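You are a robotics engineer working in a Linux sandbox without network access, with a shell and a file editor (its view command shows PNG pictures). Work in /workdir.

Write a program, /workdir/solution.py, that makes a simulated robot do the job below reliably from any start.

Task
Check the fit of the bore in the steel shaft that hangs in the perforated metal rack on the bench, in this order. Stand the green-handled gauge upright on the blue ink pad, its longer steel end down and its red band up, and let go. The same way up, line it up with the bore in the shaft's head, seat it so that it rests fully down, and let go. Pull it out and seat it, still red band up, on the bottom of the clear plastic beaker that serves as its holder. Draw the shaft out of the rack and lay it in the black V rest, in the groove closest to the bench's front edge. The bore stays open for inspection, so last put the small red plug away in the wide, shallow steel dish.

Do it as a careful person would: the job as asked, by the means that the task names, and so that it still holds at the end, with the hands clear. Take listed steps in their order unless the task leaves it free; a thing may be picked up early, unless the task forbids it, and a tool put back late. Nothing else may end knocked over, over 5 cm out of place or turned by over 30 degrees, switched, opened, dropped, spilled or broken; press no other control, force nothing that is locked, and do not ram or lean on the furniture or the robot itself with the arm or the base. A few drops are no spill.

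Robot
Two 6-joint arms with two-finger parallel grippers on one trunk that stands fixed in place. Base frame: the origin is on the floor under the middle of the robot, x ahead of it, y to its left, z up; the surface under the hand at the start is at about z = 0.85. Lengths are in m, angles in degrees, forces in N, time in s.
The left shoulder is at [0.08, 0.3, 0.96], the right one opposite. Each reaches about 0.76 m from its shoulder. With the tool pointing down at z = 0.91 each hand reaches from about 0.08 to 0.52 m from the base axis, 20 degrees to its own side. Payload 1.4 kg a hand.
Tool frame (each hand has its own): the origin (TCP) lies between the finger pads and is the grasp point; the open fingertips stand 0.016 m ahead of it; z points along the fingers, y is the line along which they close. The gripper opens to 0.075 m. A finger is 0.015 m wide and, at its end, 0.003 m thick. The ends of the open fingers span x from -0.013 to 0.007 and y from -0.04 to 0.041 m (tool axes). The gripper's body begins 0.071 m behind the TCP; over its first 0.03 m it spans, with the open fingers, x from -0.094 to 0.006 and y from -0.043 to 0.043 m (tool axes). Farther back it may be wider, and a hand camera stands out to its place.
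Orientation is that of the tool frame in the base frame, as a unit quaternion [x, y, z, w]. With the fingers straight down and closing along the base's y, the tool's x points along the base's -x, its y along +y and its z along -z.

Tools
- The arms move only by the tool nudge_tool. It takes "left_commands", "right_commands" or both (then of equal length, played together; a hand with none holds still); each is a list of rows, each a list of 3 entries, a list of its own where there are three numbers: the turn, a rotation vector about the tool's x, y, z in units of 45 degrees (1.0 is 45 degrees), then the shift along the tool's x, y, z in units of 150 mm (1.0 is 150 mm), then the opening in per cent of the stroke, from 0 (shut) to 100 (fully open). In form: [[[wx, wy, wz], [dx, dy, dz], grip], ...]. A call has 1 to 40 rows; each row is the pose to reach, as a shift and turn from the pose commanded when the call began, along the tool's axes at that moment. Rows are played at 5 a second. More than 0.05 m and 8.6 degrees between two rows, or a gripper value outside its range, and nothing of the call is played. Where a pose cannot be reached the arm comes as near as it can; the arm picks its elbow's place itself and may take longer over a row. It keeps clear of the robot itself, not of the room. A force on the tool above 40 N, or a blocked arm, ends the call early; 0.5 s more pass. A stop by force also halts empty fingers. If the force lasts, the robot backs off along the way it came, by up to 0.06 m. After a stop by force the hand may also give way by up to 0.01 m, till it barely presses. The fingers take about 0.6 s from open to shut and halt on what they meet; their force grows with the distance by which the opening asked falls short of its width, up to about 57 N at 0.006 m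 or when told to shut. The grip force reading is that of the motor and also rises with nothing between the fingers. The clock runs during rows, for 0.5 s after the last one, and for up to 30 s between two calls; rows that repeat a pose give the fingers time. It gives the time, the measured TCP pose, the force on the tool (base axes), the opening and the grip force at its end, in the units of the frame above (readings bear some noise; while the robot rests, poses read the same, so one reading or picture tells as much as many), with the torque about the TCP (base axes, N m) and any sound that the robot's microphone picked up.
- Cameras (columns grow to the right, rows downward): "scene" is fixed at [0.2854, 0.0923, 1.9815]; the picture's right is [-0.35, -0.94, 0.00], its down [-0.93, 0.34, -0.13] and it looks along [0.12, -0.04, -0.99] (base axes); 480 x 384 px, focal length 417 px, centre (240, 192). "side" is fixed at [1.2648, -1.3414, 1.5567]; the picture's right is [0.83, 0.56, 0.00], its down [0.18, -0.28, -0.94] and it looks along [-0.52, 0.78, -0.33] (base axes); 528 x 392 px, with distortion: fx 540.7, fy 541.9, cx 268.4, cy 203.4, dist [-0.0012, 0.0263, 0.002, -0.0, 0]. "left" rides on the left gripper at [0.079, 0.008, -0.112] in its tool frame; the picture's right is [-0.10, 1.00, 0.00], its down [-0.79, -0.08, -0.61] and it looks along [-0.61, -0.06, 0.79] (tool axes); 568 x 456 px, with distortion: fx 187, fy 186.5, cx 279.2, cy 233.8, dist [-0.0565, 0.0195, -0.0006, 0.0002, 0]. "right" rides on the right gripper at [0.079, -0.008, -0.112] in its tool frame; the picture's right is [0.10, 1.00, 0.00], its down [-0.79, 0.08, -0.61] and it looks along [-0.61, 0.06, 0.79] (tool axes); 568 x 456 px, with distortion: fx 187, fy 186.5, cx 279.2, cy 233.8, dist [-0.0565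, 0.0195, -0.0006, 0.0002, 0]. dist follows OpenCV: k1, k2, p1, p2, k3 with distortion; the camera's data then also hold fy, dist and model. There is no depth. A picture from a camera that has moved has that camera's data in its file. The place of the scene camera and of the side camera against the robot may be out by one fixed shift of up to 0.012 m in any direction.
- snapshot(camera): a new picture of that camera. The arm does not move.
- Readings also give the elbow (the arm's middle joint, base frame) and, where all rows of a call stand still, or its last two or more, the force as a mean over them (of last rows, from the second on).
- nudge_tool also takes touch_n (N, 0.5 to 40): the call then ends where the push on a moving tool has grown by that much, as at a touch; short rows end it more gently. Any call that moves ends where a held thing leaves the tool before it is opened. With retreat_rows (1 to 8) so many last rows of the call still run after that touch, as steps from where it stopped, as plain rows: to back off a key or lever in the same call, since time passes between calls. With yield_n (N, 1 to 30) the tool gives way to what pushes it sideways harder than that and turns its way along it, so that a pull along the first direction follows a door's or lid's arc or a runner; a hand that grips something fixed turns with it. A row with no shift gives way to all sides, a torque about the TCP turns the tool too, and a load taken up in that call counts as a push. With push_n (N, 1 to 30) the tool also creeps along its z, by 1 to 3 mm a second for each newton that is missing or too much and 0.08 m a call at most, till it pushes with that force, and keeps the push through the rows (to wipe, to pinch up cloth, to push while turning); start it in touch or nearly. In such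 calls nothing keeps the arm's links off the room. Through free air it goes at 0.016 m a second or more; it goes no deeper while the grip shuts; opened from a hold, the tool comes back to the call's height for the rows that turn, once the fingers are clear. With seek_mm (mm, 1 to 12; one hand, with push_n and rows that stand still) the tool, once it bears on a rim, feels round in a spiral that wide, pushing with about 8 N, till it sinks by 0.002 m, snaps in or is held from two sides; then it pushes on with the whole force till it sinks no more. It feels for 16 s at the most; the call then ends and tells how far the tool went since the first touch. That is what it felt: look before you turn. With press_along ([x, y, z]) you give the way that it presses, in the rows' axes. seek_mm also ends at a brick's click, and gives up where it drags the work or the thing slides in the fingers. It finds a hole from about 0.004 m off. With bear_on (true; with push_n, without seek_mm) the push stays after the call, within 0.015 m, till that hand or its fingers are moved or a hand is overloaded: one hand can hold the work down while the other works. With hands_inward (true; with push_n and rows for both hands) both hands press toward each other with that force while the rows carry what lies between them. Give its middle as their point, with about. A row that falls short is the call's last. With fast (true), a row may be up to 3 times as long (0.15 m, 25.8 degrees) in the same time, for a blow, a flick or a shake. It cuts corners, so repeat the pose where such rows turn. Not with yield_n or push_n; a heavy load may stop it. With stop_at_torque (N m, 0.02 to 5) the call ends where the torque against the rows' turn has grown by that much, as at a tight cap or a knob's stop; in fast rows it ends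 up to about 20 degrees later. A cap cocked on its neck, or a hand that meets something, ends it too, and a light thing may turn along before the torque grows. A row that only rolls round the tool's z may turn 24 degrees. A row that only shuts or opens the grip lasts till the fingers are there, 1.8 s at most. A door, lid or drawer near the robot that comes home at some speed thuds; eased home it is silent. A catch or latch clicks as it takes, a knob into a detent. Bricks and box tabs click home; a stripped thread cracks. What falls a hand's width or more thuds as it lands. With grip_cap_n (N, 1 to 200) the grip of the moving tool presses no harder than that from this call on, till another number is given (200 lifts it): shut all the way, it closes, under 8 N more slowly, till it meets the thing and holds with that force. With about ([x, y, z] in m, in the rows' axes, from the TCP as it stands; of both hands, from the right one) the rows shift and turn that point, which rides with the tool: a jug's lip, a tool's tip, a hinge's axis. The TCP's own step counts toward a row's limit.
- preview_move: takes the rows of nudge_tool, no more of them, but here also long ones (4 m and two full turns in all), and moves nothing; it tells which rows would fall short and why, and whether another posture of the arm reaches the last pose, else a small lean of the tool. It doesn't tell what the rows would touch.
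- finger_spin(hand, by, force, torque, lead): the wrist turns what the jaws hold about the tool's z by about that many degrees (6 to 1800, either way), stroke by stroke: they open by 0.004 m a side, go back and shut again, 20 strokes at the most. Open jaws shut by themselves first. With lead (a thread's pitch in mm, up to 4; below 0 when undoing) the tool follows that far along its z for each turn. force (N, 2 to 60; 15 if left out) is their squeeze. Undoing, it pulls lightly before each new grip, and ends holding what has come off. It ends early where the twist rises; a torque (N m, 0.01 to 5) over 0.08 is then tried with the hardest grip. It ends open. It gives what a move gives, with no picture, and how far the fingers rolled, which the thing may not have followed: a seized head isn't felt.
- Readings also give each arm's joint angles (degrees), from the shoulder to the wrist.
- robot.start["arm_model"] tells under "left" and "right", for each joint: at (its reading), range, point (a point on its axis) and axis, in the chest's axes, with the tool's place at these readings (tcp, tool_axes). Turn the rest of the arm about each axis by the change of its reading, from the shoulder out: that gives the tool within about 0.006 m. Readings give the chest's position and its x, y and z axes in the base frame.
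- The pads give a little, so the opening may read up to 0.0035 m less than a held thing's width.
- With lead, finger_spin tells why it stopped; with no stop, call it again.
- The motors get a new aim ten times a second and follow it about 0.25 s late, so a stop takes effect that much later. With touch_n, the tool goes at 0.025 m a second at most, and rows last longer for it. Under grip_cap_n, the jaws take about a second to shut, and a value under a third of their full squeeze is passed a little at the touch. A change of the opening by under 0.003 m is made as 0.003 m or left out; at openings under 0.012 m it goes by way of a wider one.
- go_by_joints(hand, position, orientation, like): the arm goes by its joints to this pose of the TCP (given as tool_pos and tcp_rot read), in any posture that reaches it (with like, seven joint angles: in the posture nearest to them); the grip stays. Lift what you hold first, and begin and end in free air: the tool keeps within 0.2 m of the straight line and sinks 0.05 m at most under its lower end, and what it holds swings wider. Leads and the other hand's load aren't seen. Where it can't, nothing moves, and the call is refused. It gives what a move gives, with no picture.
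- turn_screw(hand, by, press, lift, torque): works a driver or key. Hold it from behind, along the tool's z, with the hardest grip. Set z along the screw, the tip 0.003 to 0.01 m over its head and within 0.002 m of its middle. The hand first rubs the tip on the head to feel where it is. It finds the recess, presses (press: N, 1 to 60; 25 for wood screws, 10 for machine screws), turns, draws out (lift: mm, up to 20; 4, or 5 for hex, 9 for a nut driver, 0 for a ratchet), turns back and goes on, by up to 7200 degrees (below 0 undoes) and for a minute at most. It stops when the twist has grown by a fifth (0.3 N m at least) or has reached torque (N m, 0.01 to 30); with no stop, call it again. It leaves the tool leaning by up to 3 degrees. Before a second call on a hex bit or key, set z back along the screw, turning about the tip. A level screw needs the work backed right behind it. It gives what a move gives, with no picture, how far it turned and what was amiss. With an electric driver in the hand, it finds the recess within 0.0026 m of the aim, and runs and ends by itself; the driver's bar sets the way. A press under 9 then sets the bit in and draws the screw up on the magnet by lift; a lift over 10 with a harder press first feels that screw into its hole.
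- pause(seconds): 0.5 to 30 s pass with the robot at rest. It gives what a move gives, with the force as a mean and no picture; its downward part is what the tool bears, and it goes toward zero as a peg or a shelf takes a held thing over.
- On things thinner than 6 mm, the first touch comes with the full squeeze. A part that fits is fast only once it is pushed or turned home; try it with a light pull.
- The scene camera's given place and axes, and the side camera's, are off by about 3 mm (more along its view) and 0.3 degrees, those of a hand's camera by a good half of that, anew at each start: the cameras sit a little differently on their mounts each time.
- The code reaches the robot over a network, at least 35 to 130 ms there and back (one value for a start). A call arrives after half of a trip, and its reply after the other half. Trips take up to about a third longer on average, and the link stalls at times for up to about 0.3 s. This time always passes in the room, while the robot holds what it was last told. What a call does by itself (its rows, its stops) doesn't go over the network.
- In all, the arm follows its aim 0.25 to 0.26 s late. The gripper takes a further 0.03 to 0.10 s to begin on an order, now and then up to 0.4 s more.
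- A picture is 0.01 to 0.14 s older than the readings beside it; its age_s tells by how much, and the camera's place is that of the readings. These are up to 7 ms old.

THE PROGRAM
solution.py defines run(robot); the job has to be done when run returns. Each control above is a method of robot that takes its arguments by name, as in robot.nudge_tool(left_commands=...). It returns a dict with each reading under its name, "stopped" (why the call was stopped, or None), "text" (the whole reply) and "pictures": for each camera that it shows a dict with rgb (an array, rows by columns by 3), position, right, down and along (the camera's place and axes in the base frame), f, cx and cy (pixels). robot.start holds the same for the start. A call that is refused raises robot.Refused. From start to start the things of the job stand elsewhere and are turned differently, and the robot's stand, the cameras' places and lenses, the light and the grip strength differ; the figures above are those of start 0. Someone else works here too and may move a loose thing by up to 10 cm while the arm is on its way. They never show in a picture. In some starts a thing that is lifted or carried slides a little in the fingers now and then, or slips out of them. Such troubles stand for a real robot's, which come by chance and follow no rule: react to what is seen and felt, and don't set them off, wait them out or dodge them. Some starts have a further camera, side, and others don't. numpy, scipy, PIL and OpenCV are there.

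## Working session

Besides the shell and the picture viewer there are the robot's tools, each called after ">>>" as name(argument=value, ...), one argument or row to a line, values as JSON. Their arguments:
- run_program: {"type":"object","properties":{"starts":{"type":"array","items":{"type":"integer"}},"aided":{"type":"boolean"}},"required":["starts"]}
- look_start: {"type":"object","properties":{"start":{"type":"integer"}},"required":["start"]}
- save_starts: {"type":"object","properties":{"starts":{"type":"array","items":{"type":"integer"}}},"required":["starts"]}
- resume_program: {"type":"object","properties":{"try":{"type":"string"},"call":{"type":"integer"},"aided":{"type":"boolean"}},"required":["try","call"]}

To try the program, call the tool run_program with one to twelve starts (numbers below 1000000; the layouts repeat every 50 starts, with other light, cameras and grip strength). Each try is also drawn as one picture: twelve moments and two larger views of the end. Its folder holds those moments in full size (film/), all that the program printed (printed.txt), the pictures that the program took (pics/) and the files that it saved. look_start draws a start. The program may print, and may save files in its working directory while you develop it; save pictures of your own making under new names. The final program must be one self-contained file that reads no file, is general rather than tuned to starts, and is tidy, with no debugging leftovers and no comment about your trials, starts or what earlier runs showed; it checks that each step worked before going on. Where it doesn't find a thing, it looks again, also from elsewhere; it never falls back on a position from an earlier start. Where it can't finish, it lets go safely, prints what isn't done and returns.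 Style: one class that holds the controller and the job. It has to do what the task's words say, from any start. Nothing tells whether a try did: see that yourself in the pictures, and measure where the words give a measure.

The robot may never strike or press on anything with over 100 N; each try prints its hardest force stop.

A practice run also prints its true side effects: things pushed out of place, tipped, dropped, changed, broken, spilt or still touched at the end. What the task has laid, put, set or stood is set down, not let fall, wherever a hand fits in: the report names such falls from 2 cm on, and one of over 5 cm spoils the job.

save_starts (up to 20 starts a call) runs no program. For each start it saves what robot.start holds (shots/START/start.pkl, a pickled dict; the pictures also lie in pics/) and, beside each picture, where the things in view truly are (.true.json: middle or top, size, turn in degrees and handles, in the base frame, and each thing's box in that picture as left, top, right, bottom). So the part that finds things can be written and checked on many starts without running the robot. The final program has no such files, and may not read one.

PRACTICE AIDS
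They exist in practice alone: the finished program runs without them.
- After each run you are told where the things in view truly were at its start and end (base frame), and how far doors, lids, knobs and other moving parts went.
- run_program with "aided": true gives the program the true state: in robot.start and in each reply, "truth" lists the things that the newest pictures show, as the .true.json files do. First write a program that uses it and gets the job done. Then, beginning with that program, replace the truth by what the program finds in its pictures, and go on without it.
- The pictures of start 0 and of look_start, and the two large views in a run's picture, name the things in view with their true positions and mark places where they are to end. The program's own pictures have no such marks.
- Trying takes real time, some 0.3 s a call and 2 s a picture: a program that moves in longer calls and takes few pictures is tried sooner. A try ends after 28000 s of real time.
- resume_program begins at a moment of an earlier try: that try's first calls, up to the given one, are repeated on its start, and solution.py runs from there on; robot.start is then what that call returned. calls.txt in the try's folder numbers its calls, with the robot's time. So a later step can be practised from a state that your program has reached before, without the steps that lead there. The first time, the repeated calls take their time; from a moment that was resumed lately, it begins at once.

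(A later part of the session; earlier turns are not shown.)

>>> run_program(
  starts=[121,122,123,124,126,127,128,129,130,131,132,133],
)

```text
start 121: the program ran to its end; ended at 439 s after 285 calls; force stops 0; side effects: none; picture: runs/061_start121/film.png
truly, at the start (base frame, m): green plug gauge middle [0.397, -0.02, 0.863], turned -90.0 degrees; ink pad top [0.396, -0.201, 0.864], turned 94.0 degrees; shaft bore at A4 top [0.6, 0.032, 0.999], turned -90.0 degrees; beaker top [0.511, -0.166, 0.854], turned -31.0 degrees; steel shaft middle [0.6, 0.032, 0.948], turned -16.0 degrees; black V rest front groove top [0.56, -0.3, 0.868], turned -90.0 degrees; red bore plug middle [0.412, 0.03, 0.867], turned -166.0 degrees; steel parts dish middle [0.439, 0.178, 0.871], turned 177.0 degrees; ink pad middle [0.36, -0.203, 0.858], turned 94.0 degrees; plastic beaker middle [0.511, -0.166, 0.893], turned -31.0 degrees; right bench drawer middle [0.433, -0.429, 0.74], slid to 0.0 (shut 0.0, open 0.34); left bench drawer middle [0.433, 0.47, 0.74], slid to 0.0 (shut 0.0, open 0.34); leak tester start button middle [0.56, 0.528, 0.886], slid to -0.0 (shut 0.0, open 0.004); leak tester power switch middle [0.557, 0.577, 0.879], turned to 0.0 degrees (shut 0.0, open 90.0); route card middle [0.61, -0.65, 0.85], turned -86.0 degrees
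truly, at the end (base frame, m): green plug gauge middle [0.512, -0.17, 0.922], turned 129.0 degrees; ink pad top [0.396, -0.201, 0.864], turned 94.0 degrees; shaft bore at A4 top [0.56, -0.347, 0.888], turned 179.0 degrees; beaker top [0.511, -0.166, 0.854], turned -31.0 degrees; steel shaft middle [0.56, -0.296, 0.888], turned 180.0 degrees; black V rest front groove top [0.56, -0.3, 0.868], turned -90.0 degrees; red bore plug middle [0.435, 0.181, 0.881], turned -147.0 degrees; steel parts dish middle [0.439, 0.178, 0.871], turned 177.0 degrees; laser marker door middle [0.64, 0.759, 1.061], turned to 0.0 degrees (shut 0.0, open 115.0); left bench drawer middle [0.433, 0.47, 0.74], slid to 0.0 (shut 0.0, open 0.34); route card middle [0.61, -0.65, 0.85], turned -86.0 degrees
truly, parts that move: right bench drawer slides from 0 (shut) to 340 (open) mm: 0 at the start, 0 to 0 on the way, 0 at the end; left bench drawer slides from 0 (shut) to 340 (open) mm: 0 at the start, 0 to 0 on the way, 0 at the end; leak tester start button slides from 0 (shut) to 4 (open) mm: -0 at the start, -0 to -0 on the way, -0 at the end; leak tester power switch turns from 0 (shut) to 90 (open) degrees: 0 at the start, 0 to 0 on the way, 0 at the end; clamp wedge bolt slides from 0 (shut) to 72 (open) mm: 0 at the start, 0 to 0 on the way, 0 at the end; laser marker door turns from 0 (shut) to 115 (open) degrees: 0 at the start, 0 to 0 on the way, 0 at the end; red sealing clamp turns from 0 (shut) to 100 (open) degrees: 100 at the start, 100 to 100 on the way, 100 at the end
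All steps are done.

start 122: the program ran to its end; ended at 781 s after 471 calls; force stops 0; side effects: none; picture: runs/061_start122/film.png
truly, at the start (base frame, m): green plug gauge middle [0.447, -0.02, 0.863], turned -90.0 degrees; ink pad top [0.502, -0.41, 0.864], turned 71.0 degrees; shaft bore at A4 top [0.65, 0.032, 0.999], turned -90.0 degrees; beaker top [0.398, -0.127, 0.854], turned -127.0 degrees; steel shaft middle [0.65, 0.032, 0.948], turned -16.0 degrees; black V rest front groove top [0.61, -0.3, 0.868], turned -90.0 degrees; red bore plug middle [0.49, -0.064, 0.867], turned 93.0 degrees; steel parts dish middle [0.472, 0.335, 0.871], turned -149.0 degrees; ink pad middle [0.468, -0.398, 0.858], turned 71.0 degrees; plastic beaker middle [0.398, -0.127, 0.893], turned -127.0 degrees; right bench drawer middle [0.483, -0.429, 0.74], slid to 0.0 (shut 0.0, open 0.34); left bench drawer middle [0.483, 0.47, 0.74], slid to 0.0 (shut 0.0, open 0.34); leak tester start button middle [0.61, 0.528, 0.886], slid to -0.0 (shut 0.0, open 0.004); leak tester power switch middle [0.607, 0.577, 0.879], turned to 0.0 degrees (shut 0.0, open 90.0); route card middle [0.66, -0.65, 0.85], turned -86.0 degrees
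truly, at the end (base frame, m): green plug gauge middle [0.396, -0.126, 0.922], turned 94.0 degrees; ink pad top [0.499, -0.402, 0.864], turned 69.0 degrees; shaft bore at A4 top [0.61, -0.347, 0.888], turned 176.0 degrees; beaker top [0.398, -0.127, 0.854], turned -127.0 degrees; steel shaft middle [0.611, -0.296, 0.888], turned 179.0 degrees; black V rest front groove top [0.61, -0.3, 0.868], turned -90.0 degrees; red bore plug middle [0.474, 0.333, 0.881], turned 130.0 degrees; steel parts dish middle [0.472, 0.335, 0.871], turned -149.0 degrees; ink pad middle [0.466, -0.389, 0.858], turned 69.0 degrees; leak tester start button middle [0.61, 0.528, 0.886], slid to -0.0 (shut 0.0, open 0.004); leak tester power switch middle [0.607, 0.577, 0.879], turned to 0.0 degrees (shut 0.0, open 90.0)
truly, parts that move: right bench drawer slides from 0 (shut) to 340 (open) mm: 0 at the start, 0 to 0 on the way, 0 at the end; left bench drawer slides from 0 (shut) to 340 (open) mm: 0 at the start, 0 to 0 on the way, 0 at the end; leak tester start button slides from 0 (shut) to 4 (open) mm: -0 at the start, -0 to -0 on the way, -0 at the end; leak tester power switch turns from 0 (shut) to 90 (open) degrees: 0 at the start, 0 to 0 on the way, 0 at the end; clamp wedge bolt slides from 0 (shut) to 72 (open) mm: 0 at the start, 0 to 0 on the way, 0 at the end; red sealing clamp turns from 0 (shut) to 100 (open) degrees: 100 at the start, 100 to 100 on the way, 100 at the end; kitchen scale tare button slides from 0 (shut) to 2 (open) mm: -0 at the start, -0 to -0 on the way, -0 at the end
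Setback: a move ended early: stopped in row 7 (right hand): the held thing left the tool; the commanded pose is now the measured one.
Setback: a move ended early: stopped in row 5 (right hand): the arm was blocked; the commanded pose is now the measured one.
All steps are done.

start 123: the program ran to its end; ended at 1315 s after 549 calls; force stops 0; side effects: none; picture: runs/061_start123/film.png
truly, at the start (base frame, m): green plug gauge middle [0.447, -0.07, 0.863], turned -90.0 degrees; ink pad top [0.393, -0.398, 0.864], turned -56.0 degrees; shaft bore at A4 top [0.65, -0.018, 0.999], turned -90.0 degrees; beaker top [0.443, -0.23, 0.854], turned 14.0 degrees; steel shaft middle [0.65, -0.018, 0.948], turned -16.0 degrees; black V rest front groove top [0.61, -0.35, 0.868], turned -90.0 degrees; red bore plug middle [0.558, 0.023, 0.867], turned -70.0 degrees; steel parts dish middle [0.45, 0.224, 0.871], turned -175.0 degrees; ink pad middle [0.423, -0.378, 0.858], turned -56.0 degrees; plastic beaker middle [0.443, -0.23, 0.893], turned 14.0 degrees; left bench drawer middle [0.483, 0.42, 0.74], slid to 0.0 (shut 0.0, open 0.34); right bench drawer middle [0.483, -0.479, 0.74], slid to 0.0 (shut 0.0, open 0.34); leak tester start button middle [0.61, 0.478, 0.886], slid to -0.0 (shut 0.0, open 0.004); leak tester power switch middle [0.607, 0.527, 0.879], turned to 0.0 degrees (shut 0.0, open 90.0)
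truly, at the end (base frame, m): green plug gauge middle [0.439, -0.232, 0.922], turned 95.0 degrees; ink pad top [0.393, -0.398, 0.864], turned -56.0 degrees; shaft bore at A4 top [0.61, -0.396, 0.888], turned -180.0 degrees; beaker top [0.443, -0.23, 0.854], turned 14.0 degrees; steel shaft middle [0.609, -0.345, 0.888], turned -179.0 degrees; black V rest front groove top [0.61, -0.35, 0.868], turned -90.0 degrees; red bore plug middle [0.45, 0.223, 0.881], turned -51.0 degrees; steel parts dish middle [0.45, 0.224, 0.871], turned -175.0 degrees; ink pad middle [0.423, -0.378, 0.858], turned -56.0 degrees; leak tester power switch middle [0.607, 0.527, 0.879], turned to 0.0 degrees (shut 0.0, open 90.0); leak tester start button middle [0.61, 0.478, 0.886], slid to -0.0 (shut 0.0, open 0.004); laser marker door middle [0.69, 0.709, 1.061], turned to 0.0 degrees (shut 0.0, open 115.0)
truly, parts that move: left bench drawer slides from 0 (shut) to 340 (open) mm: 0 at the start, 0 to 0 on the way, 0 at the end; right bench drawer slides from 0 (shut) to 340 (open) mm: 0 at the start, 0 to 0 on the way, 0 at the end; leak tester start button slides from 0 (shut) to 4 (open) mm: -0 at the start, -0 to -0 on the way, -0 at the end; leak tester power switch turns from 0 (shut) to 90 (open) degrees: 0 at the start, 0 to 0 on the way, 0 at the end; laser marker door turns from 0 (shut) to 115 (open) degrees: 0 at the start, 0 to 0 on the way, 0 at the end; clamp wedge bolt slides from 0 (shut) to 72 (open) mm: 0 at the start, 0 to 0 on the way, 0 at the end; red sealing clamp turns from 0 (shut) to 100 (open) degrees: 100 at the start, 100 to 100 on the way, 100 at the end
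Setback: a move ended early: stopped (left hand): the held thing left the tool; the commanded pose is now the measured one.
Setback: no grip serves to move the shaft.
Setback: no grip serves to move the shaft.
Setback: no grip serves to move the shaft.
Setback: no grip serves to move the shaft.
Setback: no grip serves to move the shaft.
Setback: no grip serves to move the shaft.
Setback: no grip serves to move the shaft.
Setback: no grip serves to move the shaft.
Setback: the plug isn't where it was.
All steps are done.

start 124: the program ran to its end; ended at 465 s after 285 calls; force stops 0; side effects: none; picture: runs/061_start124/film.png
truly, at the start (base frame, m): green plug gauge middle [0.447, -0.02, 0.863], turned -90.0 degrees; ink pad top [0.43, -0.349, 0.864], turned -132.0 degrees; shaft bore at A4 top [0.65, 0.032, 0.999], turned -90.0 degrees; beaker top [0.466, -0.134, 0.854], turned 153.0 degrees; steel shaft middle [0.65, 0.032, 0.948], turned -16.0 degrees; black V rest front groove top [0.61, -0.3, 0.868], turned -90.0 degrees; red bore plug middle [0.551, 0.069, 0.867], turned -1.0 degrees; steel parts dish middle [0.39, 0.099, 0.871], turned -2.0 degrees; ink pad middle [0.457, -0.373, 0.858], turned -132.0 degrees; plastic beaker middle [0.466, -0.134, 0.893], turned 153.0 degrees; right bench drawer middle [0.483, -0.429, 0.74], slid to 0.0 (shut 0.0, open 0.34); left bench drawer middle [0.483, 0.47, 0.74], slid to 0.0 (shut 0.0, open 0.34); leak tester start button middle [0.61, 0.528, 0.886], slid to -0.0 (shut 0.0, open 0.004); leak tester power switch middle [0.607, 0.577, 0.879], turned to 0.0 degrees (shut 0.0, open 90.0); route card middle [0.66, -0.65, 0.85], turned -86.0 degrees
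truly, at the end (base frame, m): green plug gauge middle [0.463, -0.14, 0.922], turned 77.0 degrees; ink pad top [0.43, -0.349, 0.864], turned -132.0 degrees; shaft bore at A4 top [0.61, -0.349, 0.888], turned -180.0 degrees; beaker top [0.466, -0.134, 0.854], turned 153.0 degrees; steel shaft middle [0.61, -0.298, 0.888], turned -180.0 degrees; black V rest front groove top [0.61, -0.3, 0.868], turned -90.0 degrees; red bore plug middle [0.389, 0.099, 0.881], turned -19.0 degrees; steel parts dish middle [0.39, 0.099, 0.871], turned -2.0 degrees; ink pad middle [0.457, -0.373, 0.858], turned -132.0 degrees
truly, parts that move: right bench drawer slides from 0 (shut) to 340 (open) mm: 0 at the start, 0 to 0 on the way, 0 at the end; left bench drawer slides from 0 (shut) to 340 (open) mm: 0 at the start, 0 to 0 on the way, 0 at the end; leak tester start button slides from 0 (shut) to 4 (open) mm: -0 at the start, -0 to -0 on the way, -0 at the end; leak tester power switch turns from 0 (shut) to 90 (open) degrees: 0 at the start, 0 to 0 on the way, 0 at the end; clamp wedge bolt slides from 0 (shut) to 72 (open) mm: 0 at the start, 0 to 0 on the way, 0 at the end; red sealing clamp turns from 0 (shut) to 100 (open) degrees: 100 at the start, 100 to 100 on the way, 100 at the end
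All steps are done.

start 126: the program ran to its end; ended at 495 s after 333 calls; force stops 0; side effects: none; picture: runs/061_start126/film.png
truly, at the start (base frame, m): green plug gauge middle [0.497, 0.03, 0.863], turned -90.0 degrees; ink pad top [0.522, -0.296, 0.864], turned 53.0 degrees; shaft bore at A4 top [0.7, 0.082, 0.999], turned -90.0 degrees; beaker top [0.419, -0.114, 0.854], turned -149.0 degrees; steel shaft middle [0.7, 0.082, 0.948], turned -16.0 degrees; black V rest front groove top [0.66, -0.25, 0.868], turned -90.0 degrees; red bore plug middle [0.528, 0.141, 0.867], turned 106.0 degrees; steel parts dish middle [0.45, 0.258, 0.871], turned 0.0 degrees; ink pad middle [0.493, -0.274, 0.858], turned 53.0 degrees; plastic beaker middle [0.419, -0.114, 0.893], turned -149.0 degrees; right bench drawer middle [0.533, -0.379, 0.74], slid to 0.0 (shut 0.0, open 0.34); left bench drawer middle [0.533, 0.52, 0.74], slid to 0.0 (shut 0.0, open 0.34); leak tester start button middle [0.66, 0.578, 0.886], slid to -0.0 (shut 0.0, open 0.004); leak tester power switch middle [0.657, 0.627, 0.879], turned to 0.0 degrees (shut 0.0, open 90.0); route card middle [0.71, -0.6, 0.85], turned -86.0 degrees
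truly, at the end (base frame, m): green plug gauge middle [0.418, -0.116, 0.922], turned -177.0 degrees; ink pad top [0.522, -0.296, 0.864], turned 53.0 degrees; shaft bore at A4 top [0.66, -0.299, 0.888], turned -180.0 degrees; beaker top [0.419, -0.114, 0.854], turned -149.0 degrees; steel shaft middle [0.66, -0.248, 0.888], turned -180.0 degrees; black V rest front groove top [0.66, -0.25, 0.868], turned -90.0 degrees; red bore plug middle [0.449, 0.259, 0.881], turned 119.0 degrees; steel parts dish middle [0.45, 0.258, 0.871], turned 0.0 degrees
truly, parts that move: right bench drawer slides from 0 (shut) to 340 (open) mm: 0 at the start, 0 to 0 on the way, 0 at the end; left bench drawer slides from 0 (shut) to 340 (open) mm: 0 at the start, 0 to 0 on the way, 0 at the end; leak tester start button slides from 0 (shut) to 4 (open) mm: -0 at the start, -0 to -0 on the way, -0 at the end; leak tester power switch turns from 0 (shut) to 90 (open) degrees: 0 at the start, 0 to 0 on the way, 0 at the end; clamp wedge bolt slides from 0 (shut) to 72 (open) mm: 0 at the start, 0 to 0 on the way, 0 at the end; red sealing clamp turns from 0 (shut) to 100 (open) degrees: 100 at the start, 100 to 100 on the way, 100 at the end
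All steps are done.

start 127: the program ran to its end; ended at 627 s after 381 calls; force stops 0; side effects: none; picture: runs/061_start127/film.png
truly, at the start (base frame, m): green plug gauge middle [0.447, -0.02, 0.863], turned -90.0 degrees; ink pad top [0.498, -0.372, 0.864], turned -163.0 degrees; shaft bore at A4 top [0.65, 0.032, 0.999], turned -90.0 degrees; beaker top [0.391, -0.149, 0.854], turned 108.0 degrees; steel shaft middle [0.65, 0.032, 0.948], turned -16.0 degrees; black V rest front groove top [0.61, -0.3, 0.868], turned -90.0 degrees; red bore plug middle [0.455, 0.038, 0.867], turned -66.0 degrees; steel parts dish middle [0.455, 0.291, 0.871], turned -49.0 degrees; ink pad middle [0.509, -0.407, 0.858], turned -163.0 degrees; plastic beaker middle [0.391, -0.149, 0.893], turned 108.0 degrees; right bench drawer middle [0.483, -0.429, 0.74], slid to 0.0 (shut 0.0, open 0.34); left bench drawer middle [0.483, 0.47, 0.74], slid to 0.0 (shut 0.0, open 0.34); leak tester start button middle [0.61, 0.528, 0.886], slid to -0.0 (shut 0.0, open 0.004); leak tester power switch middle [0.607, 0.577, 0.879], turned to 0.0 degrees (shut 0.0, open 90.0); route card middle [0.66, -0.65, 0.85], turned -86.0 degrees
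truly, at the end (base frame, m): green plug gauge middle [0.391, -0.15, 0.922], turned 97.0 degrees; ink pad top [0.498, -0.372, 0.864], turned -163.0 degrees; shaft bore at A4 top [0.61, -0.349, 0.888], turned -180.0 degrees; beaker top [0.391, -0.149, 0.854], turned 108.0 degrees; steel shaft middle [0.61, -0.298, 0.888], turned -180.0 degrees; black V rest front groove top [0.61, -0.3, 0.868], turned -90.0 degrees; red bore plug middle [0.455, 0.291, 0.881], turned -12.0 degrees; steel parts dish middle [0.455, 0.291, 0.871], turned -49.0 degrees; ink pad middle [0.509, -0.407, 0.858], turned -163.0 degrees; leak tester start button middle [0.61, 0.528, 0.886], slid to -0.0 (shut 0.0, open 0.004); leak tester power switch middle [0.607, 0.577, 0.879], turned to 0.0 degrees (shut 0.0, open 90.0)
truly, parts that move: right bench drawer slides from 0 (shut) to 340 (open) mm: 0 at the start, 0 to 0 on the way, 0 at the end; left bench drawer slides from 0 (shut) to 340 (open) mm: 0 at the start, 0 to 0 on the way, 0 at the end; leak tester start button slides from 0 (shut) to 4 (open) mm: -0 at the start, -0 to -0 on the way, -0 at the end; leak tester power switch turns from 0 (shut) to 90 (open) degrees: 0 at the start, 0 to 0 on the way, 0 at the end; clamp wedge bolt slides from 0 (shut) to 72 (open) mm: 0 at the start, 0 to 0 on the way, 0 at the end; red sealing clamp turns from 0 (shut) to 100 (open) degrees: 100 at the start, 100 to 100 on the way, 100 at the end
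Setback: a move ended early: stopped (left hand): the held thing left the tool; the commanded pose is now the measured one.
Setback: the plug isn't where it was.
All steps are done.

start 128: the program ran to its end; ended at 687 s after 405 calls; force stops 0; side effects: none; picture: runs/061_start128/film.png
truly, at the start (base frame, m): green plug gauge middle [0.447, 0.03, 0.863], turned -90.0 degrees; ink pad top [0.378, -0.26, 0.864], turned 11.0 degrees; shaft bore at A4 top [0.65, 0.082, 0.999], turned -90.0 degrees; beaker top [0.53, -0.251, 0.854], turned -144.0 degrees; steel shaft middle [0.65, 0.082, 0.948], turned -16.0 degrees; black V rest front groove top [0.61, -0.25, 0.868], turned -90.0 degrees; red bore plug middle [0.56, 0.088, 0.867], turned 85.0 degrees; steel parts dish middle [0.443, 0.4, 0.871], turned 152.0 degrees; ink pad middle [0.371, -0.224, 0.858], turned 11.0 degrees; plastic beaker middle [0.53, -0.251, 0.893], turned -144.0 degrees; right bench drawer middle [0.483, -0.379, 0.74], slid to 0.0 (shut 0.0, open 0.34); left bench drawer middle [0.483, 0.52, 0.74], slid to 0.0 (shut 0.0, open 0.34); route card middle [0.66, -0.6, 0.85], turned -86.0 degrees; leak tester start button middle [0.61, 0.578, 0.886], slid to -0.0 (shut 0.0, open 0.004); leak tester power switch middle [0.607, 0.627, 0.879], turned to 0.0 degrees (shut 0.0, open 90.0)
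truly, at the end (base frame, m): green plug gauge middle [0.5, -0.259, 0.922], turned -114.0 degrees; ink pad top [0.378, -0.26, 0.864], turned 11.0 degrees; shaft bore at A4 top [0.61, -0.293, 0.888], turned 0.0 degrees; beaker top [0.503, -0.258, 0.854], turned -146.0 degrees; steel shaft middle [0.61, -0.242, 0.888], turned -180.0 degrees; black V rest front groove top [0.61, -0.25, 0.868], turned -90.0 degrees; red bore plug middle [0.44, 0.4, 0.881], turned 125.0 degrees; steel parts dish middle [0.443, 0.4, 0.871], turned 152.0 degrees; ink pad middle [0.371, -0.224, 0.858], turned 11.0 degrees
truly, parts that move: right bench drawer slides from 0 (shut) to 340 (open) mm: 0 at the start, 0 to 0 on the way, 0 at the end; left bench drawer slides from 0 (shut) to 340 (open) mm: 0 at the start, 0 to 0 on the way, 0 at the end; leak tester start button slides from 0 (shut) to 4 (open) mm: -0 at the start, -0 to -0 on the way, -0 at the end; leak tester power switch turns from 0 (shut) to 90 (open) degrees: 0 at the start, 0 to 0 on the way, 0 at the end; clamp wedge bolt slides from 0 (shut) to 72 (open) mm: 0 at the start, 0 to 0 on the way, 0 at the end; red sealing clamp turns from 0 (shut) to 100 (open) degrees: 100 at the start, 100 to 100 on the way, 100 at the end; laser marker door turns from 0 (shut) to 115 (open) degrees: 0 at the start, 0 to 0 on the way, 0 at the end; laser marker power switch turns from 0 (shut) to 90 (open) degrees: 0 at the start, 0 to 0 on the way, 0 at the end
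Setback: the gauge isn't seen in the left hand.
Setback: the dish isn't seen.
All steps are done.

start 129: the program ran to its end; ended at 478 s after 321 calls; force stops 0; side effects: none; picture: runs/061_start129/film.png
truly, at the start (base frame, m): green plug gauge middle [0.447, -0.07, 0.863], turned -90.0 degrees; ink pad top [0.388, -0.471, 0.864], turned -47.0 degrees; shaft bore at A4 top [0.65, -0.018, 0.999], turned -90.0 degrees; beaker top [0.472, -0.232, 0.854], turned 118.0 degrees; steel shaft middle [0.65, -0.018, 0.948], turned -16.0 degrees; black V rest front groove top [0.61, -0.35, 0.868], turned -90.0 degrees; red bore plug middle [0.385, 0.033, 0.867], turned -131.0 degrees; steel parts dish middle [0.407, 0.289, 0.871], turned 170.0 degrees; plastic beaker middle [0.472, -0.232, 0.893], turned 118.0 degrees; ink pad middle [0.414, -0.446, 0.858], turned -47.0 degrees; left bench drawer middle [0.483, 0.42, 0.74], slid to 0.0 (shut 0.0, open 0.34); leak tester start button middle [0.61, 0.478, 0.886], slid to -0.0 (shut 0.0, open 0.004); right bench drawer middle [0.483, -0.479, 0.74], slid to 0.0 (shut 0.0, open 0.34); leak tester power switch middle [0.607, 0.527, 0.879], turned to 0.0 degrees (shut 0.0, open 90.0)
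truly, at the end (base frame, m): green plug gauge middle [0.475, -0.234, 0.922], turned 156.0 degrees; ink pad top [0.388, -0.471, 0.864], turned -47.0 degrees; shaft bore at A4 top [0.61, -0.401, 0.888], turned -180.0 degrees; beaker top [0.472, -0.232, 0.854], turned 118.0 degrees; steel shaft middle [0.609, -0.35, 0.888], turned -179.0 degrees; black V rest front groove top [0.61, -0.35, 0.868], turned -90.0 degrees; red bore plug middle [0.401, 0.292, 0.881], turned -96.0 degrees; steel parts dish middle [0.407, 0.289, 0.871], turned 170.0 degrees; ink pad middle [0.414, -0.446, 0.858], turned -47.0 degrees; leak tester power switch middle [0.607, 0.527, 0.879], turned to 0.0 degrees (shut 0.0, open 90.0); leak tester start button middle [0.61, 0.478, 0.886], slid to -0.0 (shut 0.0, open 0.004)
truly, parts that move: left bench drawer slides from 0 (shut) to 340 (open) mm: 0 at the start, 0 to 0 on the way, 0 at the end; leak tester start button slides from 0 (shut) to 4 (open) mm: -0 at the start, -0 to -0 on the way, -0 at the end; right bench drawer slides from 0 (shut) to 340 (open) mm: 0 at the start, 0 to 0 on the way, 0 at the end; leak tester power switch turns from 0 (shut) to 90 (open) degrees: 0 at the start, 0 to 0 on the way, 0 at the end; clamp wedge bolt slides from 0 (shut) to 72 (open) mm: 0 at the start, 0 to 0 on the way, 0 at the end; red sealing clamp turns from 0 (shut) to 100 (open) degrees: 100 at the start, 100 to 100 on the way, 100 at the end; laser marker door turns from 0 (shut) to 115 (open) degrees: 0 at the start, 0 to 0 on the way, 0 at the end
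All steps are done.

start 130: the program ran to its end; ended at 514 s after 356 calls; force stops 0; side effects: none; picture: runs/061_start130/film.png
truly, at the start (base frame, m): green plug gauge middle [0.447, 0.03, 0.863], turned -90.0 degrees; ink pad top [0.456, -0.286, 0.864], turned 40.0 degrees; shaft bore at A4 top [0.65, 0.082, 0.999], turned -90.0 degrees; beaker top [0.406, -0.106, 0.854], turned 130.0 degrees; steel shaft middle [0.65, 0.082, 0.948], turned -16.0 degrees; black V rest front groove top [0.61, -0.25, 0.868], turned -90.0 degrees; red bore plug middle [0.396, 0.09, 0.867], turned 156.0 degrees; steel parts dish middle [0.498, 0.247, 0.871], turned -180.0 degrees; ink pad middle [0.433, -0.258, 0.858], turned 40.0 degrees; right bench drawer middle [0.483, -0.379, 0.74], slid to 0.0 (shut 0.0, open 0.34); plastic beaker middle [0.406, -0.106, 0.893], turned 130.0 degrees; left bench drawer middle [0.483, 0.52, 0.74], slid to 0.0 (shut 0.0, open 0.34); route card middle [0.66, -0.6, 0.85], turned -86.0 degrees; leak tester start button middle [0.61, 0.578, 0.886], slid to -0.0 (shut 0.0, open 0.004); leak tester power switch middle [0.607, 0.627, 0.879], turned to 0.0 degrees (shut 0.0, open 90.0)
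truly, at the end (base frame, m): green plug gauge middle [0.407, -0.113, 0.922], turned -156.0 degrees; ink pad top [0.456, -0.286, 0.864], turned 40.0 degrees; shaft bore at A4 top [0.61, -0.295, 0.888], turned 180.0 degrees; beaker top [0.406, -0.106, 0.854], turned 130.0 degrees; steel shaft middle [0.609, -0.244, 0.888], turned -179.0 degrees; black V rest front groove top [0.61, -0.25, 0.868], turned -90.0 degrees; red bore plug middle [0.494, 0.245, 0.881], turned -168.0 degrees; steel parts dish middle [0.498, 0.247, 0.871], turned -180.0 degrees; leak tester start button middle [0.61, 0.578, 0.886], slid to -0.0 (shut 0.0, open 0.004); leak tester power switch middle [0.607, 0.627, 0.879], turned to 0.0 degrees (shut 0.0, open 90.0); ink pad middle [0.433, -0.258, 0.858], turned 40.0 degrees
truly, parts that move: right bench drawer slides from 0 (shut) to 340 (open) mm: 0 at the start, 0 to 0 on the way, 0 at the end; left bench drawer slides from 0 (shut) to 340 (open) mm: 0 at the start, 0 to 0 on the way, 0 at the end; leak tester start button slides from 0 (shut) to 4 (open) mm: -0 at the start, -0 to -0 on the way, -0 at the end; leak tester power switch turns from 0 (shut) to 90 (open) degrees: 0 at the start, 0 to 0 on the way, 0 at the end; clamp wedge bolt slides from 0 (shut) to 72 (open) mm: 0 at the start, 0 to 0 on the way, 0 at the end; red sealing clamp turns from 0 (shut) to 100 (open) degrees: 100 at the start, 100 to 100 on the way, 100 at the end
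All steps are done.

start 131: the program ran to its end; ended at 618 s after 380 calls; force stops 0; side effects: none; picture: runs/061_start131/film.png
truly, at the start (base frame, m): green plug gauge middle [0.497, 0.03, 0.863], turned -90.0 degrees; ink pad top [0.495, -0.281, 0.864], turned -3.0 degrees; shaft bore at A4 top [0.7, 0.082, 0.999], turned -90.0 degrees; beaker top [0.552, -0.058, 0.854], turned -169.0 degrees; steel shaft middle [0.7, 0.082, 0.948], turned -16.0 degrees; black V rest front groove top [0.66, -0.25, 0.868], turned -90.0 degrees; red bore plug middle [0.45, 0.116, 0.867], turned -66.0 degrees; steel parts dish middle [0.461, 0.361, 0.871], turned -25.0 degrees; ink pad middle [0.497, -0.245, 0.858], turned -3.0 degrees; right bench drawer middle [0.533, -0.379, 0.74], slid to 0.0 (shut 0.0, open 0.34); plastic beaker middle [0.552, -0.058, 0.893], turned -169.0 degrees; left bench drawer middle [0.533, 0.52, 0.74], slid to 0.0 (shut 0.0, open 0.34); route card middle [0.71, -0.6, 0.85], turned -86.0 degrees
truly, at the end (base frame, m): green plug gauge middle [0.551, -0.057, 0.922], turned -160.0 degrees; ink pad top [0.495, -0.281, 0.864], turned -3.0 degrees; shaft bore at A4 top [0.66, -0.298, 0.888], turned -180.0 degrees; beaker top [0.552, -0.058, 0.854], turned -169.0 degrees; steel shaft middle [0.66, -0.247, 0.888], turned -180.0 degrees; black V rest front groove top [0.66, -0.25, 0.868], turned -90.0 degrees; red bore plug middle [0.458, 0.362, 0.881], turned -15.0 degrees; steel parts dish middle [0.461, 0.361, 0.871], turned -25.0 degrees
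truly, parts that move: right bench drawer slides from 0 (shut) to 340 (open) mm: 0 at the start, 0 to 0 on the way, 0 at the end; left bench drawer slides from 0 (shut) to 340 (open) mm: 0 at the start, 0 to 0 on the way, 0 at the end; clamp wedge bolt slides from 0 (shut) to 72 (open) mm: 0 at the start, 0 to 0 on the way, 0 at the end; leak tester start button slides from 0 (shut) to 4 (open) mm: -0 at the start, -0 to -0 on the way, -0 at the end; leak tester power switch turns from 0 (shut) to 90 (open) degrees: 0 at the start, 0 to 0 on the way, 0 at the end; red sealing clamp turns from 0 (shut) to 100 (open) degrees: 100 at the start, 100 to 100 on the way, 100 at the end
Setback: a move ended early: stopped (left hand): the held thing left the tool; the commanded pose is now the measured one.
Setback: the plug isn't where it was.
All steps are done.

start 132: the program ran to its end; ended at 572 s after 332 calls; force stops 0; side effects: none; picture: runs/061_start132/film.png
truly, at the start (base frame, m): green plug gauge middle [0.447, -0.02, 0.863], turned -90.0 degrees; ink pad top [0.502, -0.381, 0.864], turned 139.0 degrees; shaft bore at A4 top [0.65, 0.032, 0.999], turned -90.0 degrees; beaker top [0.358, -0.142, 0.854], turned -114.0 degrees; steel shaft middle [0.65, 0.032, 0.948], turned -16.0 degrees; black V rest front groove top [0.61, -0.3, 0.868], turned -90.0 degrees; red bore plug middle [0.474, 0.036, 0.867], turned -124.0 degrees; steel parts dish middle [0.46, 0.194, 0.871], turned -14.0 degrees; ink pad middle [0.478, -0.408, 0.858], turned 139.0 degrees; plastic beaker middle [0.358, -0.142, 0.893], turned -114.0 degrees; right bench drawer middle [0.483, -0.429, 0.74], slid to 0.0 (shut 0.0, open 0.34); left bench drawer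 middle [0.483, 0.47, 0.74], slid to 0.0 (shut 0.0, open 0.34); leak tester start button middle [0.61, 0.528, 0.886], slid to -0.0 (shut 0.0, open 0.004); leak tester power switch middle [0.607, 0.577, 0.879], turned to 0.0 degrees (shut 0.0, open 90.0); route card middle [0.66, -0.65, 0.85], turned -86.0 degrees
truly, at the end (base frame, m): green plug gauge middle [0.361, -0.144, 0.922], turned 27.0 degrees; ink pad top [0.504, -0.389, 0.864], turned 147.0 degrees; shaft bore at A4 top [0.61, -0.347, 0.888], turned 152.0 degrees; beaker top [0.358, -0.142, 0.854], turned -114.0 degrees; steel shaft middle [0.611, -0.296, 0.888], turned 179.0 degrees; black V rest front groove top [0.61, -0.3, 0.868], turned -90.0 degrees; red bore plug middle [0.458, 0.196, 0.881], turned -106.0 degrees; steel parts dish middle [0.46, 0.194, 0.871], turned -14.0 degrees; ink pad middle [0.484, -0.419, 0.858], turned 147.0 degrees; leak tester start button middle [0.61, 0.528, 0.886], slid to -0.0 (shut 0.0, open 0.004)
truly, parts that move: right bench drawer slides from 0 (shut) to 340 (open) mm: 0 at the start, 0 to 0 on the way, 0 at the end; left bench drawer slides from 0 (shut) to 340 (open) mm: 0 at the start, 0 to 0 on the way, 0 at the end; leak tester start button slides from 0 (shut) to 4 (open) mm: -0 at the start, -0 to -0 on the way, -0 at the end; leak tester power switch turns from 0 (shut) to 90 (open) degrees: 0 at the start, 0 to 0 on the way, 0 at the end; clamp wedge bolt slides from 0 (shut) to 72 (open) mm: 0 at the start, 0 to 0 on the way, 0 at the end; red sealing clamp turns from 0 (shut) to 100 (open) degrees: 100 at the start, 100 to 100 on the way, 100 at the end
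Setback: the gauge isn't where it was.
All steps are done.

start 133: the program ran to its end; ended at 454 s after 288 calls; force stops 0; side effects: none; picture: runs/061_start133/film.png
truly, at the start (base frame, m): green plug gauge middle [0.447, 0.03, 0.863], turned -90.0 degrees; ink pad top [0.408, -0.255, 0.864], turned -89.0 degrees; shaft bore at A4 top [0.65, 0.082, 0.999], turned -90.0 degrees; beaker top [0.366, -0.08, 0.854], turned 162.0 degrees; steel shaft middle [0.65, 0.082, 0.948], turned -16.0 degrees; black V rest front groove top [0.61, -0.25, 0.868], turned -90.0 degrees; red bore plug middle [0.548, 0.089, 0.867], turned 40.0 degrees; steel parts dish middle [0.494, 0.364, 0.871], turned -68.0 degrees; ink pad middle [0.444, -0.254, 0.858], turned -89.0 degrees; right bench drawer middle [0.483, -0.379, 0.74], slid to 0.0 (shut 0.0, open 0.34); plastic beaker middle [0.366, -0.08, 0.893], turned 162.0 degrees; left bench drawer middle [0.483, 0.52, 0.74], slid to 0.0 (shut 0.0, open 0.34); route card middle [0.66, -0.6, 0.85], turned -86.0 degrees; leak tester start button middle [0.61, 0.578, 0.886], slid to -0.0 (shut 0.0, open 0.004); leak tester power switch middle [0.607, 0.627, 0.879], turned to 0.0 degrees (shut 0.0, open 90.0)
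truly, at the end (base frame, m): green plug gauge middle [0.364, -0.08, 0.922], turned 173.0 degrees; ink pad top [0.408, -0.255, 0.864], turned -89.0 degrees; shaft bore at A4 top [0.61, -0.296, 0.888], turned -180.0 degrees; beaker top [0.366, -0.08, 0.854], turned 162.0 degrees; steel shaft middle [0.61, -0.245, 0.888], turned -180.0 degrees; black V rest front groove top [0.61, -0.25, 0.868], turned -90.0 degrees; red bore plug middle [0.492, 0.361, 0.881], turned 75.0 degrees; steel parts dish middle [0.494, 0.364, 0.871], turned -68.0 degrees
truly, parts that move: right bench drawer slides from 0 (shut) to 340 (open) mm: 0 at the start, 0 to 0 on the way, 0 at the end; left bench drawer slides from 0 (shut) to 340 (open) mm: 0 at the start, 0 to 0 on the way, 0 at the end; leak tester start button slides from 0 (shut) to 4 (open) mm: -0 at the start, -0 to -0 on the way, -0 at the end; leak tester power switch turns from 0 (shut) to 90 (open) degrees: 0 at the start, 0 to 0 on the way, 0 at the end; clamp wedge bolt slides from 0 (shut) to 72 (open) mm: 0 at the start, 0 to 0 on the way, 0 at the end; red sealing clamp turns from 0 (shut) to 100 (open) degrees: 100 at the start, 100 to 100 on the way, 100 at the end
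All steps are done.
```

```bash
cd /workdir/dev; cp ../solution.py final_061.py; rm -rf ../src_061; cp -r ../src ../src_061; ls ../runs/061_start123 ../runs/061_start123/film | tr '\n' ' '; echo; head -c 1500 ../runs/061_start121/calls.txt; cat chk.py | head -60
```

```text
../runs/061_start123: calls.txt film film.png pics printed.txt solution.py  ../runs/061_start123/film: 00_0s.png 01_37s.png 02_103s.png 03_190s.png 04_274s.png 05_407s.png 06_627s.png 07_702s.png 08_867s.png 09_1098s.png 10_1228s.png 11_1315s.png 
1 2.0 s nudge_tool
2 4.8 s nudge_tool
3 7.9 s nudge_tool
4 8.7 s go_by_joints
5 9.5 s go_by_joints
6 9.6 s snapshot
7 10.9 s snapshot
8 15.0 s nudge_tool
9 15.8 s nudge_tool
10 15.9 s snapshot
11 20.1 s nudge_tool
12 20.9 s nudge_tool
13 21.0 s snapshot
14 25.1 s nudge_tool
15 25.9 s nudge_tool
16 26.0 s snapshot
17 31.7 s nudge_tool
18 36.3 s nudge_tool
19 37.1 s nudge_tool
20 37.1 s snapshot
21 41.3 s nudge_tool
22 42.1 s nudge_tool
23 42.2 s snapshot
24 46.6 s nudge_tool
25 47.4 s nudge_tool
26 47.5 s snapshot
27 53.6 s nudge_tool
28 73.2 s nudge_tool
29 74.2 s nudge_tool
30 74.3 s snapshot
31 76.9 s nudge_tool
32 78.5 s nudge_tool
33 80.1 s nudge_tool
34 80.9 s go_by_joints
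35 81.8 s go_by_joints
36 82.6 s go_by_joints
37 83.4 s go_by_joints
38 84.1 s go_by_joints
39 85.1 s nudge_tool
40 93.5 s nudge_tool
41 93.6 s snapshot
42 93.7 s snapshot
43 95.1 s nudge_tool
44 95.9 s go_by_joints
45 96.7 s go_by_joints
46 98.3 s nudge_tool
47 99.9 s nudge_tool
48 101.3 s nudge_tool
49 104.1 s nudge_tool
50 104.2 s snapshot
51 104.3 s snapshot
52 113.8 s nudge_tool
53 113.9 s snapshot
54 117.1 s nudge_tool
55 118.1 s nudge_tool
56 119.7 s nudge_tool
57 121.2 s nudge_tool
58 122.1 s go_by_joints
59 122.9 s go_by_joints
60 123.9 s nudge_tool
61 132.7 s nudge_tool
62 132.8 s snapshot
63 140.2 s nudge_tool
64 141.0 s nudge_tool
65 141.1 s snapshot
66 149.9 s nudge_tool
67 150.7 s nudge_tool
68 150.8 s snapshot
69 155.7 s nudge_tool
70 158.2 s nudge_tool
71 161.0 s nudge_tool
72 161.8 s gimport sys,glob,re; sys.path.insert(0,'/workdir/dev')
from dbg import *
for run in sys.argv[1:]:
  for d in sorted(glob.glob('/workdir/runs/%s_*'%run)):
    L=open(d+'/log.txt',errors='ignore').read().split('\n'); out=[]
    for i,l in enumerate(L):
        if l.startswith('  > set_down gauge'):
            for m in L[i+1:]:
                if m.startswith('Setback') or m.startswith('  > '): out.append('x'); break
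                k=re.search(r'look (\d+) scene',m)
                if k:
                    T=loadview(d+'/v%03d_scene.pkl'%int(k.group(1))).T; g=T['green plug gauge']
                    for n,key in (('pad','ink pad_top'),('bore','bore'),('beak','plastic beaker')):
                        if key in T and length((g['c']-T[key]['c'])[:2])<0.03: out.append('%s r%.0f z%.0f t%s'%(n,1e3*length((g['c']-T[key]['c'])[:2]),1e3*g['c'][2],g.get('tilt')))
                    break
    print(d[14:],' | '.join(out))
```

```bash
cd /workdir/dev; cat > letgo.py <<'EOF'
import sys,glob,os,cv2,numpy as np,json
# hand pictures taken right after a let-go (hand+scene pair after open, back-off)
tiles=[]
for d in sorted(glob.glob('/workdir/runs/%s_*'%sys.argv[1])):
    C=[l.split() for l in open(d+'/calls.txt') if l.strip()]
    t={int(c[0]):float(c[1]) for c in C}; k={int(c[0]):c[3] for c in C}
    P={int(os.path.basename(f)[:3]):f for f in glob.glob(d+'/pics/*.png') if not os.path.basename(f).startswith('000')}
    row=[]
    for n in sorted(P):
        if 'scene' in P[n] or n+1 not in P or 'scene' not in P[n+1]: continue
        c=n-1
        if k.get(c)!='snapshot': c=n
        # call c is the hand snapshot
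        if k[c-1]=='nudge_tool' and k[c-2]=='nudge_tool' and 1.9<t[c-1]-t[c-2]<3.6 and t[c-2]-t[c-3]<2.3 and t[c-2]-t[c-3]>1.15:
            im=cv2.imread(P[n])[::-1,::-1]; im=cv2.resize(im[110:400,130:440],(155,145),interpolation=cv2.INTER_AREA).copy()
            cv2.putText(im,'%s #%d'%(d[-3:],n),(2,12),0,0.42,(0,255,255),1); row.append(im)
    print(d[-12:],len(row))
    row=(row+[np.zeros((145,155,3),np.uint8)]*4)[:4]; tiles.append(np.hstack(row))
if len(tiles)%2: tiles.append(0*tiles[0])
cv2.imwrite('/workdir/v/a.png',np.vstack([np.hstack(tiles[i:i+2]) for i in range(0,len(tiles),2)]))
EOF
ls ../runs/061_start121/pics | grep png | head -20 | tr '\n' ' '; python letgo.py 061
```

```text
000_left.png 000_right.png 000_scene.png 000_side.png 007_scene.png 008_scene.png 011_left.png 015_left.png 019_left.png 025_right.png 029_right.png 033_right.png 039_right.png 053_right.png 054_scene.png 063_right.png 064_scene.png 067_right.png 078_right.png 082_left.png Traceback (most recent call last):
  File "/workdir/dev/letgo.py", line 14, in <module>
    if k[c-1]=='nudge_tool' and k[c-2]=='nudge_tool' and 1.9<t[c-1]-t[c-2]<3.6 and t[c-2]-t[c-3]<2.3 and t[c-2]-t[c-3]>1.15:
       ~^^^^^
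KeyError: 288
```

View /workdir/v/a.png

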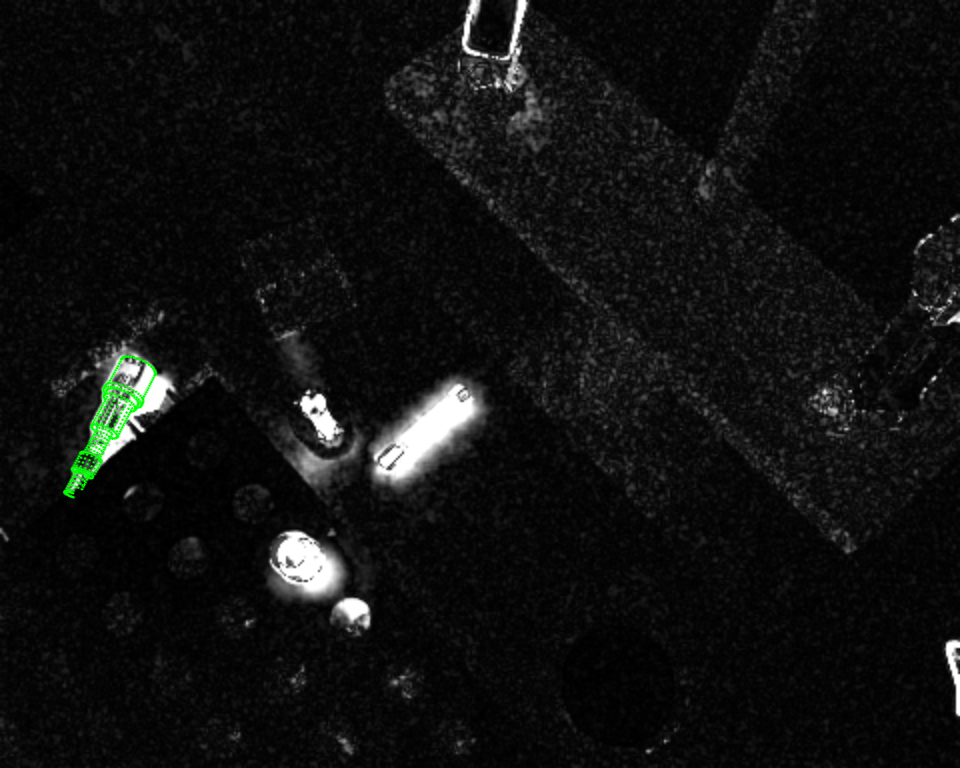

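```bash
cd /workdir/dev; cat > letgo.py <<'EOF'
import sys,glob,os,cv2,numpy as np,json
tiles=[]
for d in sorted(glob.glob('/workdir/runs/%s_*'%sys.argv[1])):
    C=[l.split() for l in open(d+'/calls.txt') if l.strip()]
    t={int(c[0]):float(c[1]) for c in C}; k={int(c[0]):c[3] for c in C}
    F=sorted(f for f in glob.glob(d+'/pics/*.png') if not os.path.basename(f).startswith('000'))
    S=[c for c in sorted(k) if k[c]=='snapshot']
    assert len(F)==len(S),(d,len(F),len(S))
    P=dict(zip(S,F)); row=[]
    for c in S:
        if 'scene' in P[c] or c+1 not in P or 'scene' not in P[c+1]: continue
        if k[c-1]=='nudge_tool' and k[c-2]=='nudge_tool' and 1.7<t[c-1]-t[c-2]<3.6 and 1.15<t[c-2]-t[c-3]<2.3:
            im=cv2.imread(P[c])[::-1,::-1]; im=cv2.resize(im[130:400,150:420],(160,160),interpolation=cv2.INTER_AREA).copy()
            cv2.putText(im,'%s %s'%(d[-3:],os.path.basename(P[c])[:5]),(2,12),0,0.42,(0,255,255),1); row.append(im)
    print(d[-3:],len(row),end='; ')
    row=(row+[np.zeros((160,160,3),np.uint8)]*4)[:4]; tiles.append(np.hstack(row))
if len(tiles)%2: tiles.append(0*tiles[0])
cv2.imwrite('/workdir/v/a.png',np.vstack([np.hstack(tiles[i:i+2]) for i in range(0,len(tiles),2)]))
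EOF
python letgo.py 061
```

```text
121 5; 122 5; 123 5; 124 4; 126 5; 127 4; 128 6; 129 5; 130 5; 131 5; 132 5; 133 5; 
```

View /workdir/v/a.png

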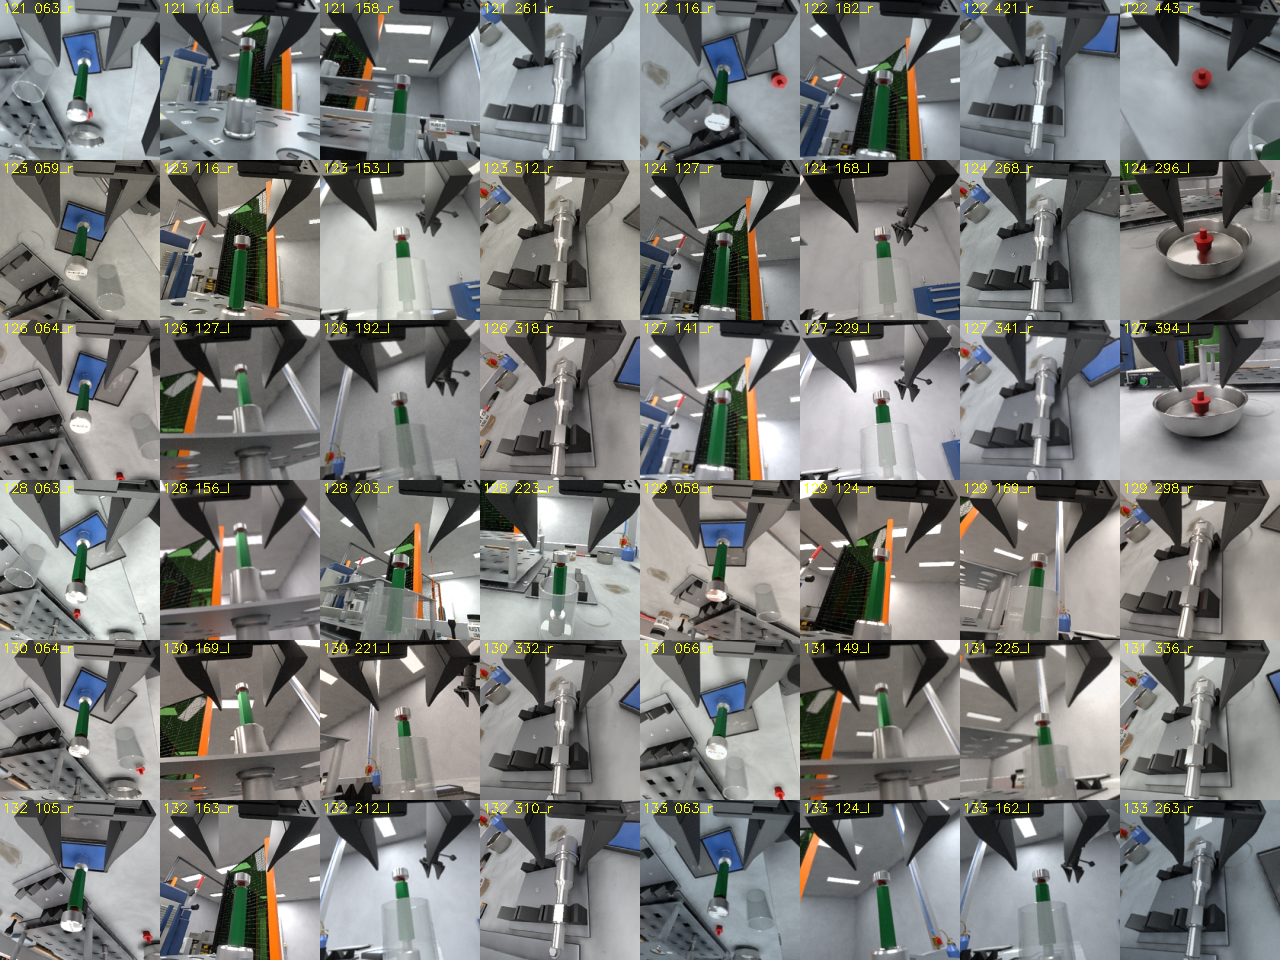

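```bash
cd /workdir/dev; for s in 124 127; do ls ../runs/061_start$s/pics | grep png | sed -n 12,26p | tr '\n' ' '; echo; done; cat mont.py | head -20
```

```text
033_right.png 037_right.png 042_right.png 055_right.png 056_scene.png 065_right.png 066_scene.png 069_right.png 079_right.png 083_left.png 088_left.png 127_right.png 128_scene.png 132_left.png 154_left.png 
032_right.png 037_right.png 042_right.png 058_right.png 059_scene.png 071_right.png 072_scene.png 075_right.png 087_right.png 091_left.png 096_left.png 141_right.png 142_scene.png 147_left.png 168_scene.png 
import cv2,numpy as np,sys
def mont(ims,cols,scale=1):
    ims=[cv2.resize(i,None,fx=scale,fy=scale,interpolation=cv2.INTER_CUBIC) if scale!=1 else i for i in ims]
    h=max(i.shape[0] for i in ims); w=max(i.shape[1] for i in ims)
    rows=(len(ims)+cols-1)//cols
    out=np.zeros((rows*h,cols*w,3),np.uint8)
    for k,i in enumerate(ims):
        out[k//cols*h:k//cols*h+i.shape[0],k%cols*w:k%cols*w+i.shape[1]]=i
    return out
if __name__=='__main__':
    out,cols,scale=sys.argv[1],int(sys.argv[2]),float(sys.argv[3])
    cv2.imwrite(out,mont([cv2.imread(f) for f in sys.argv[4:]],cols,scale))
```

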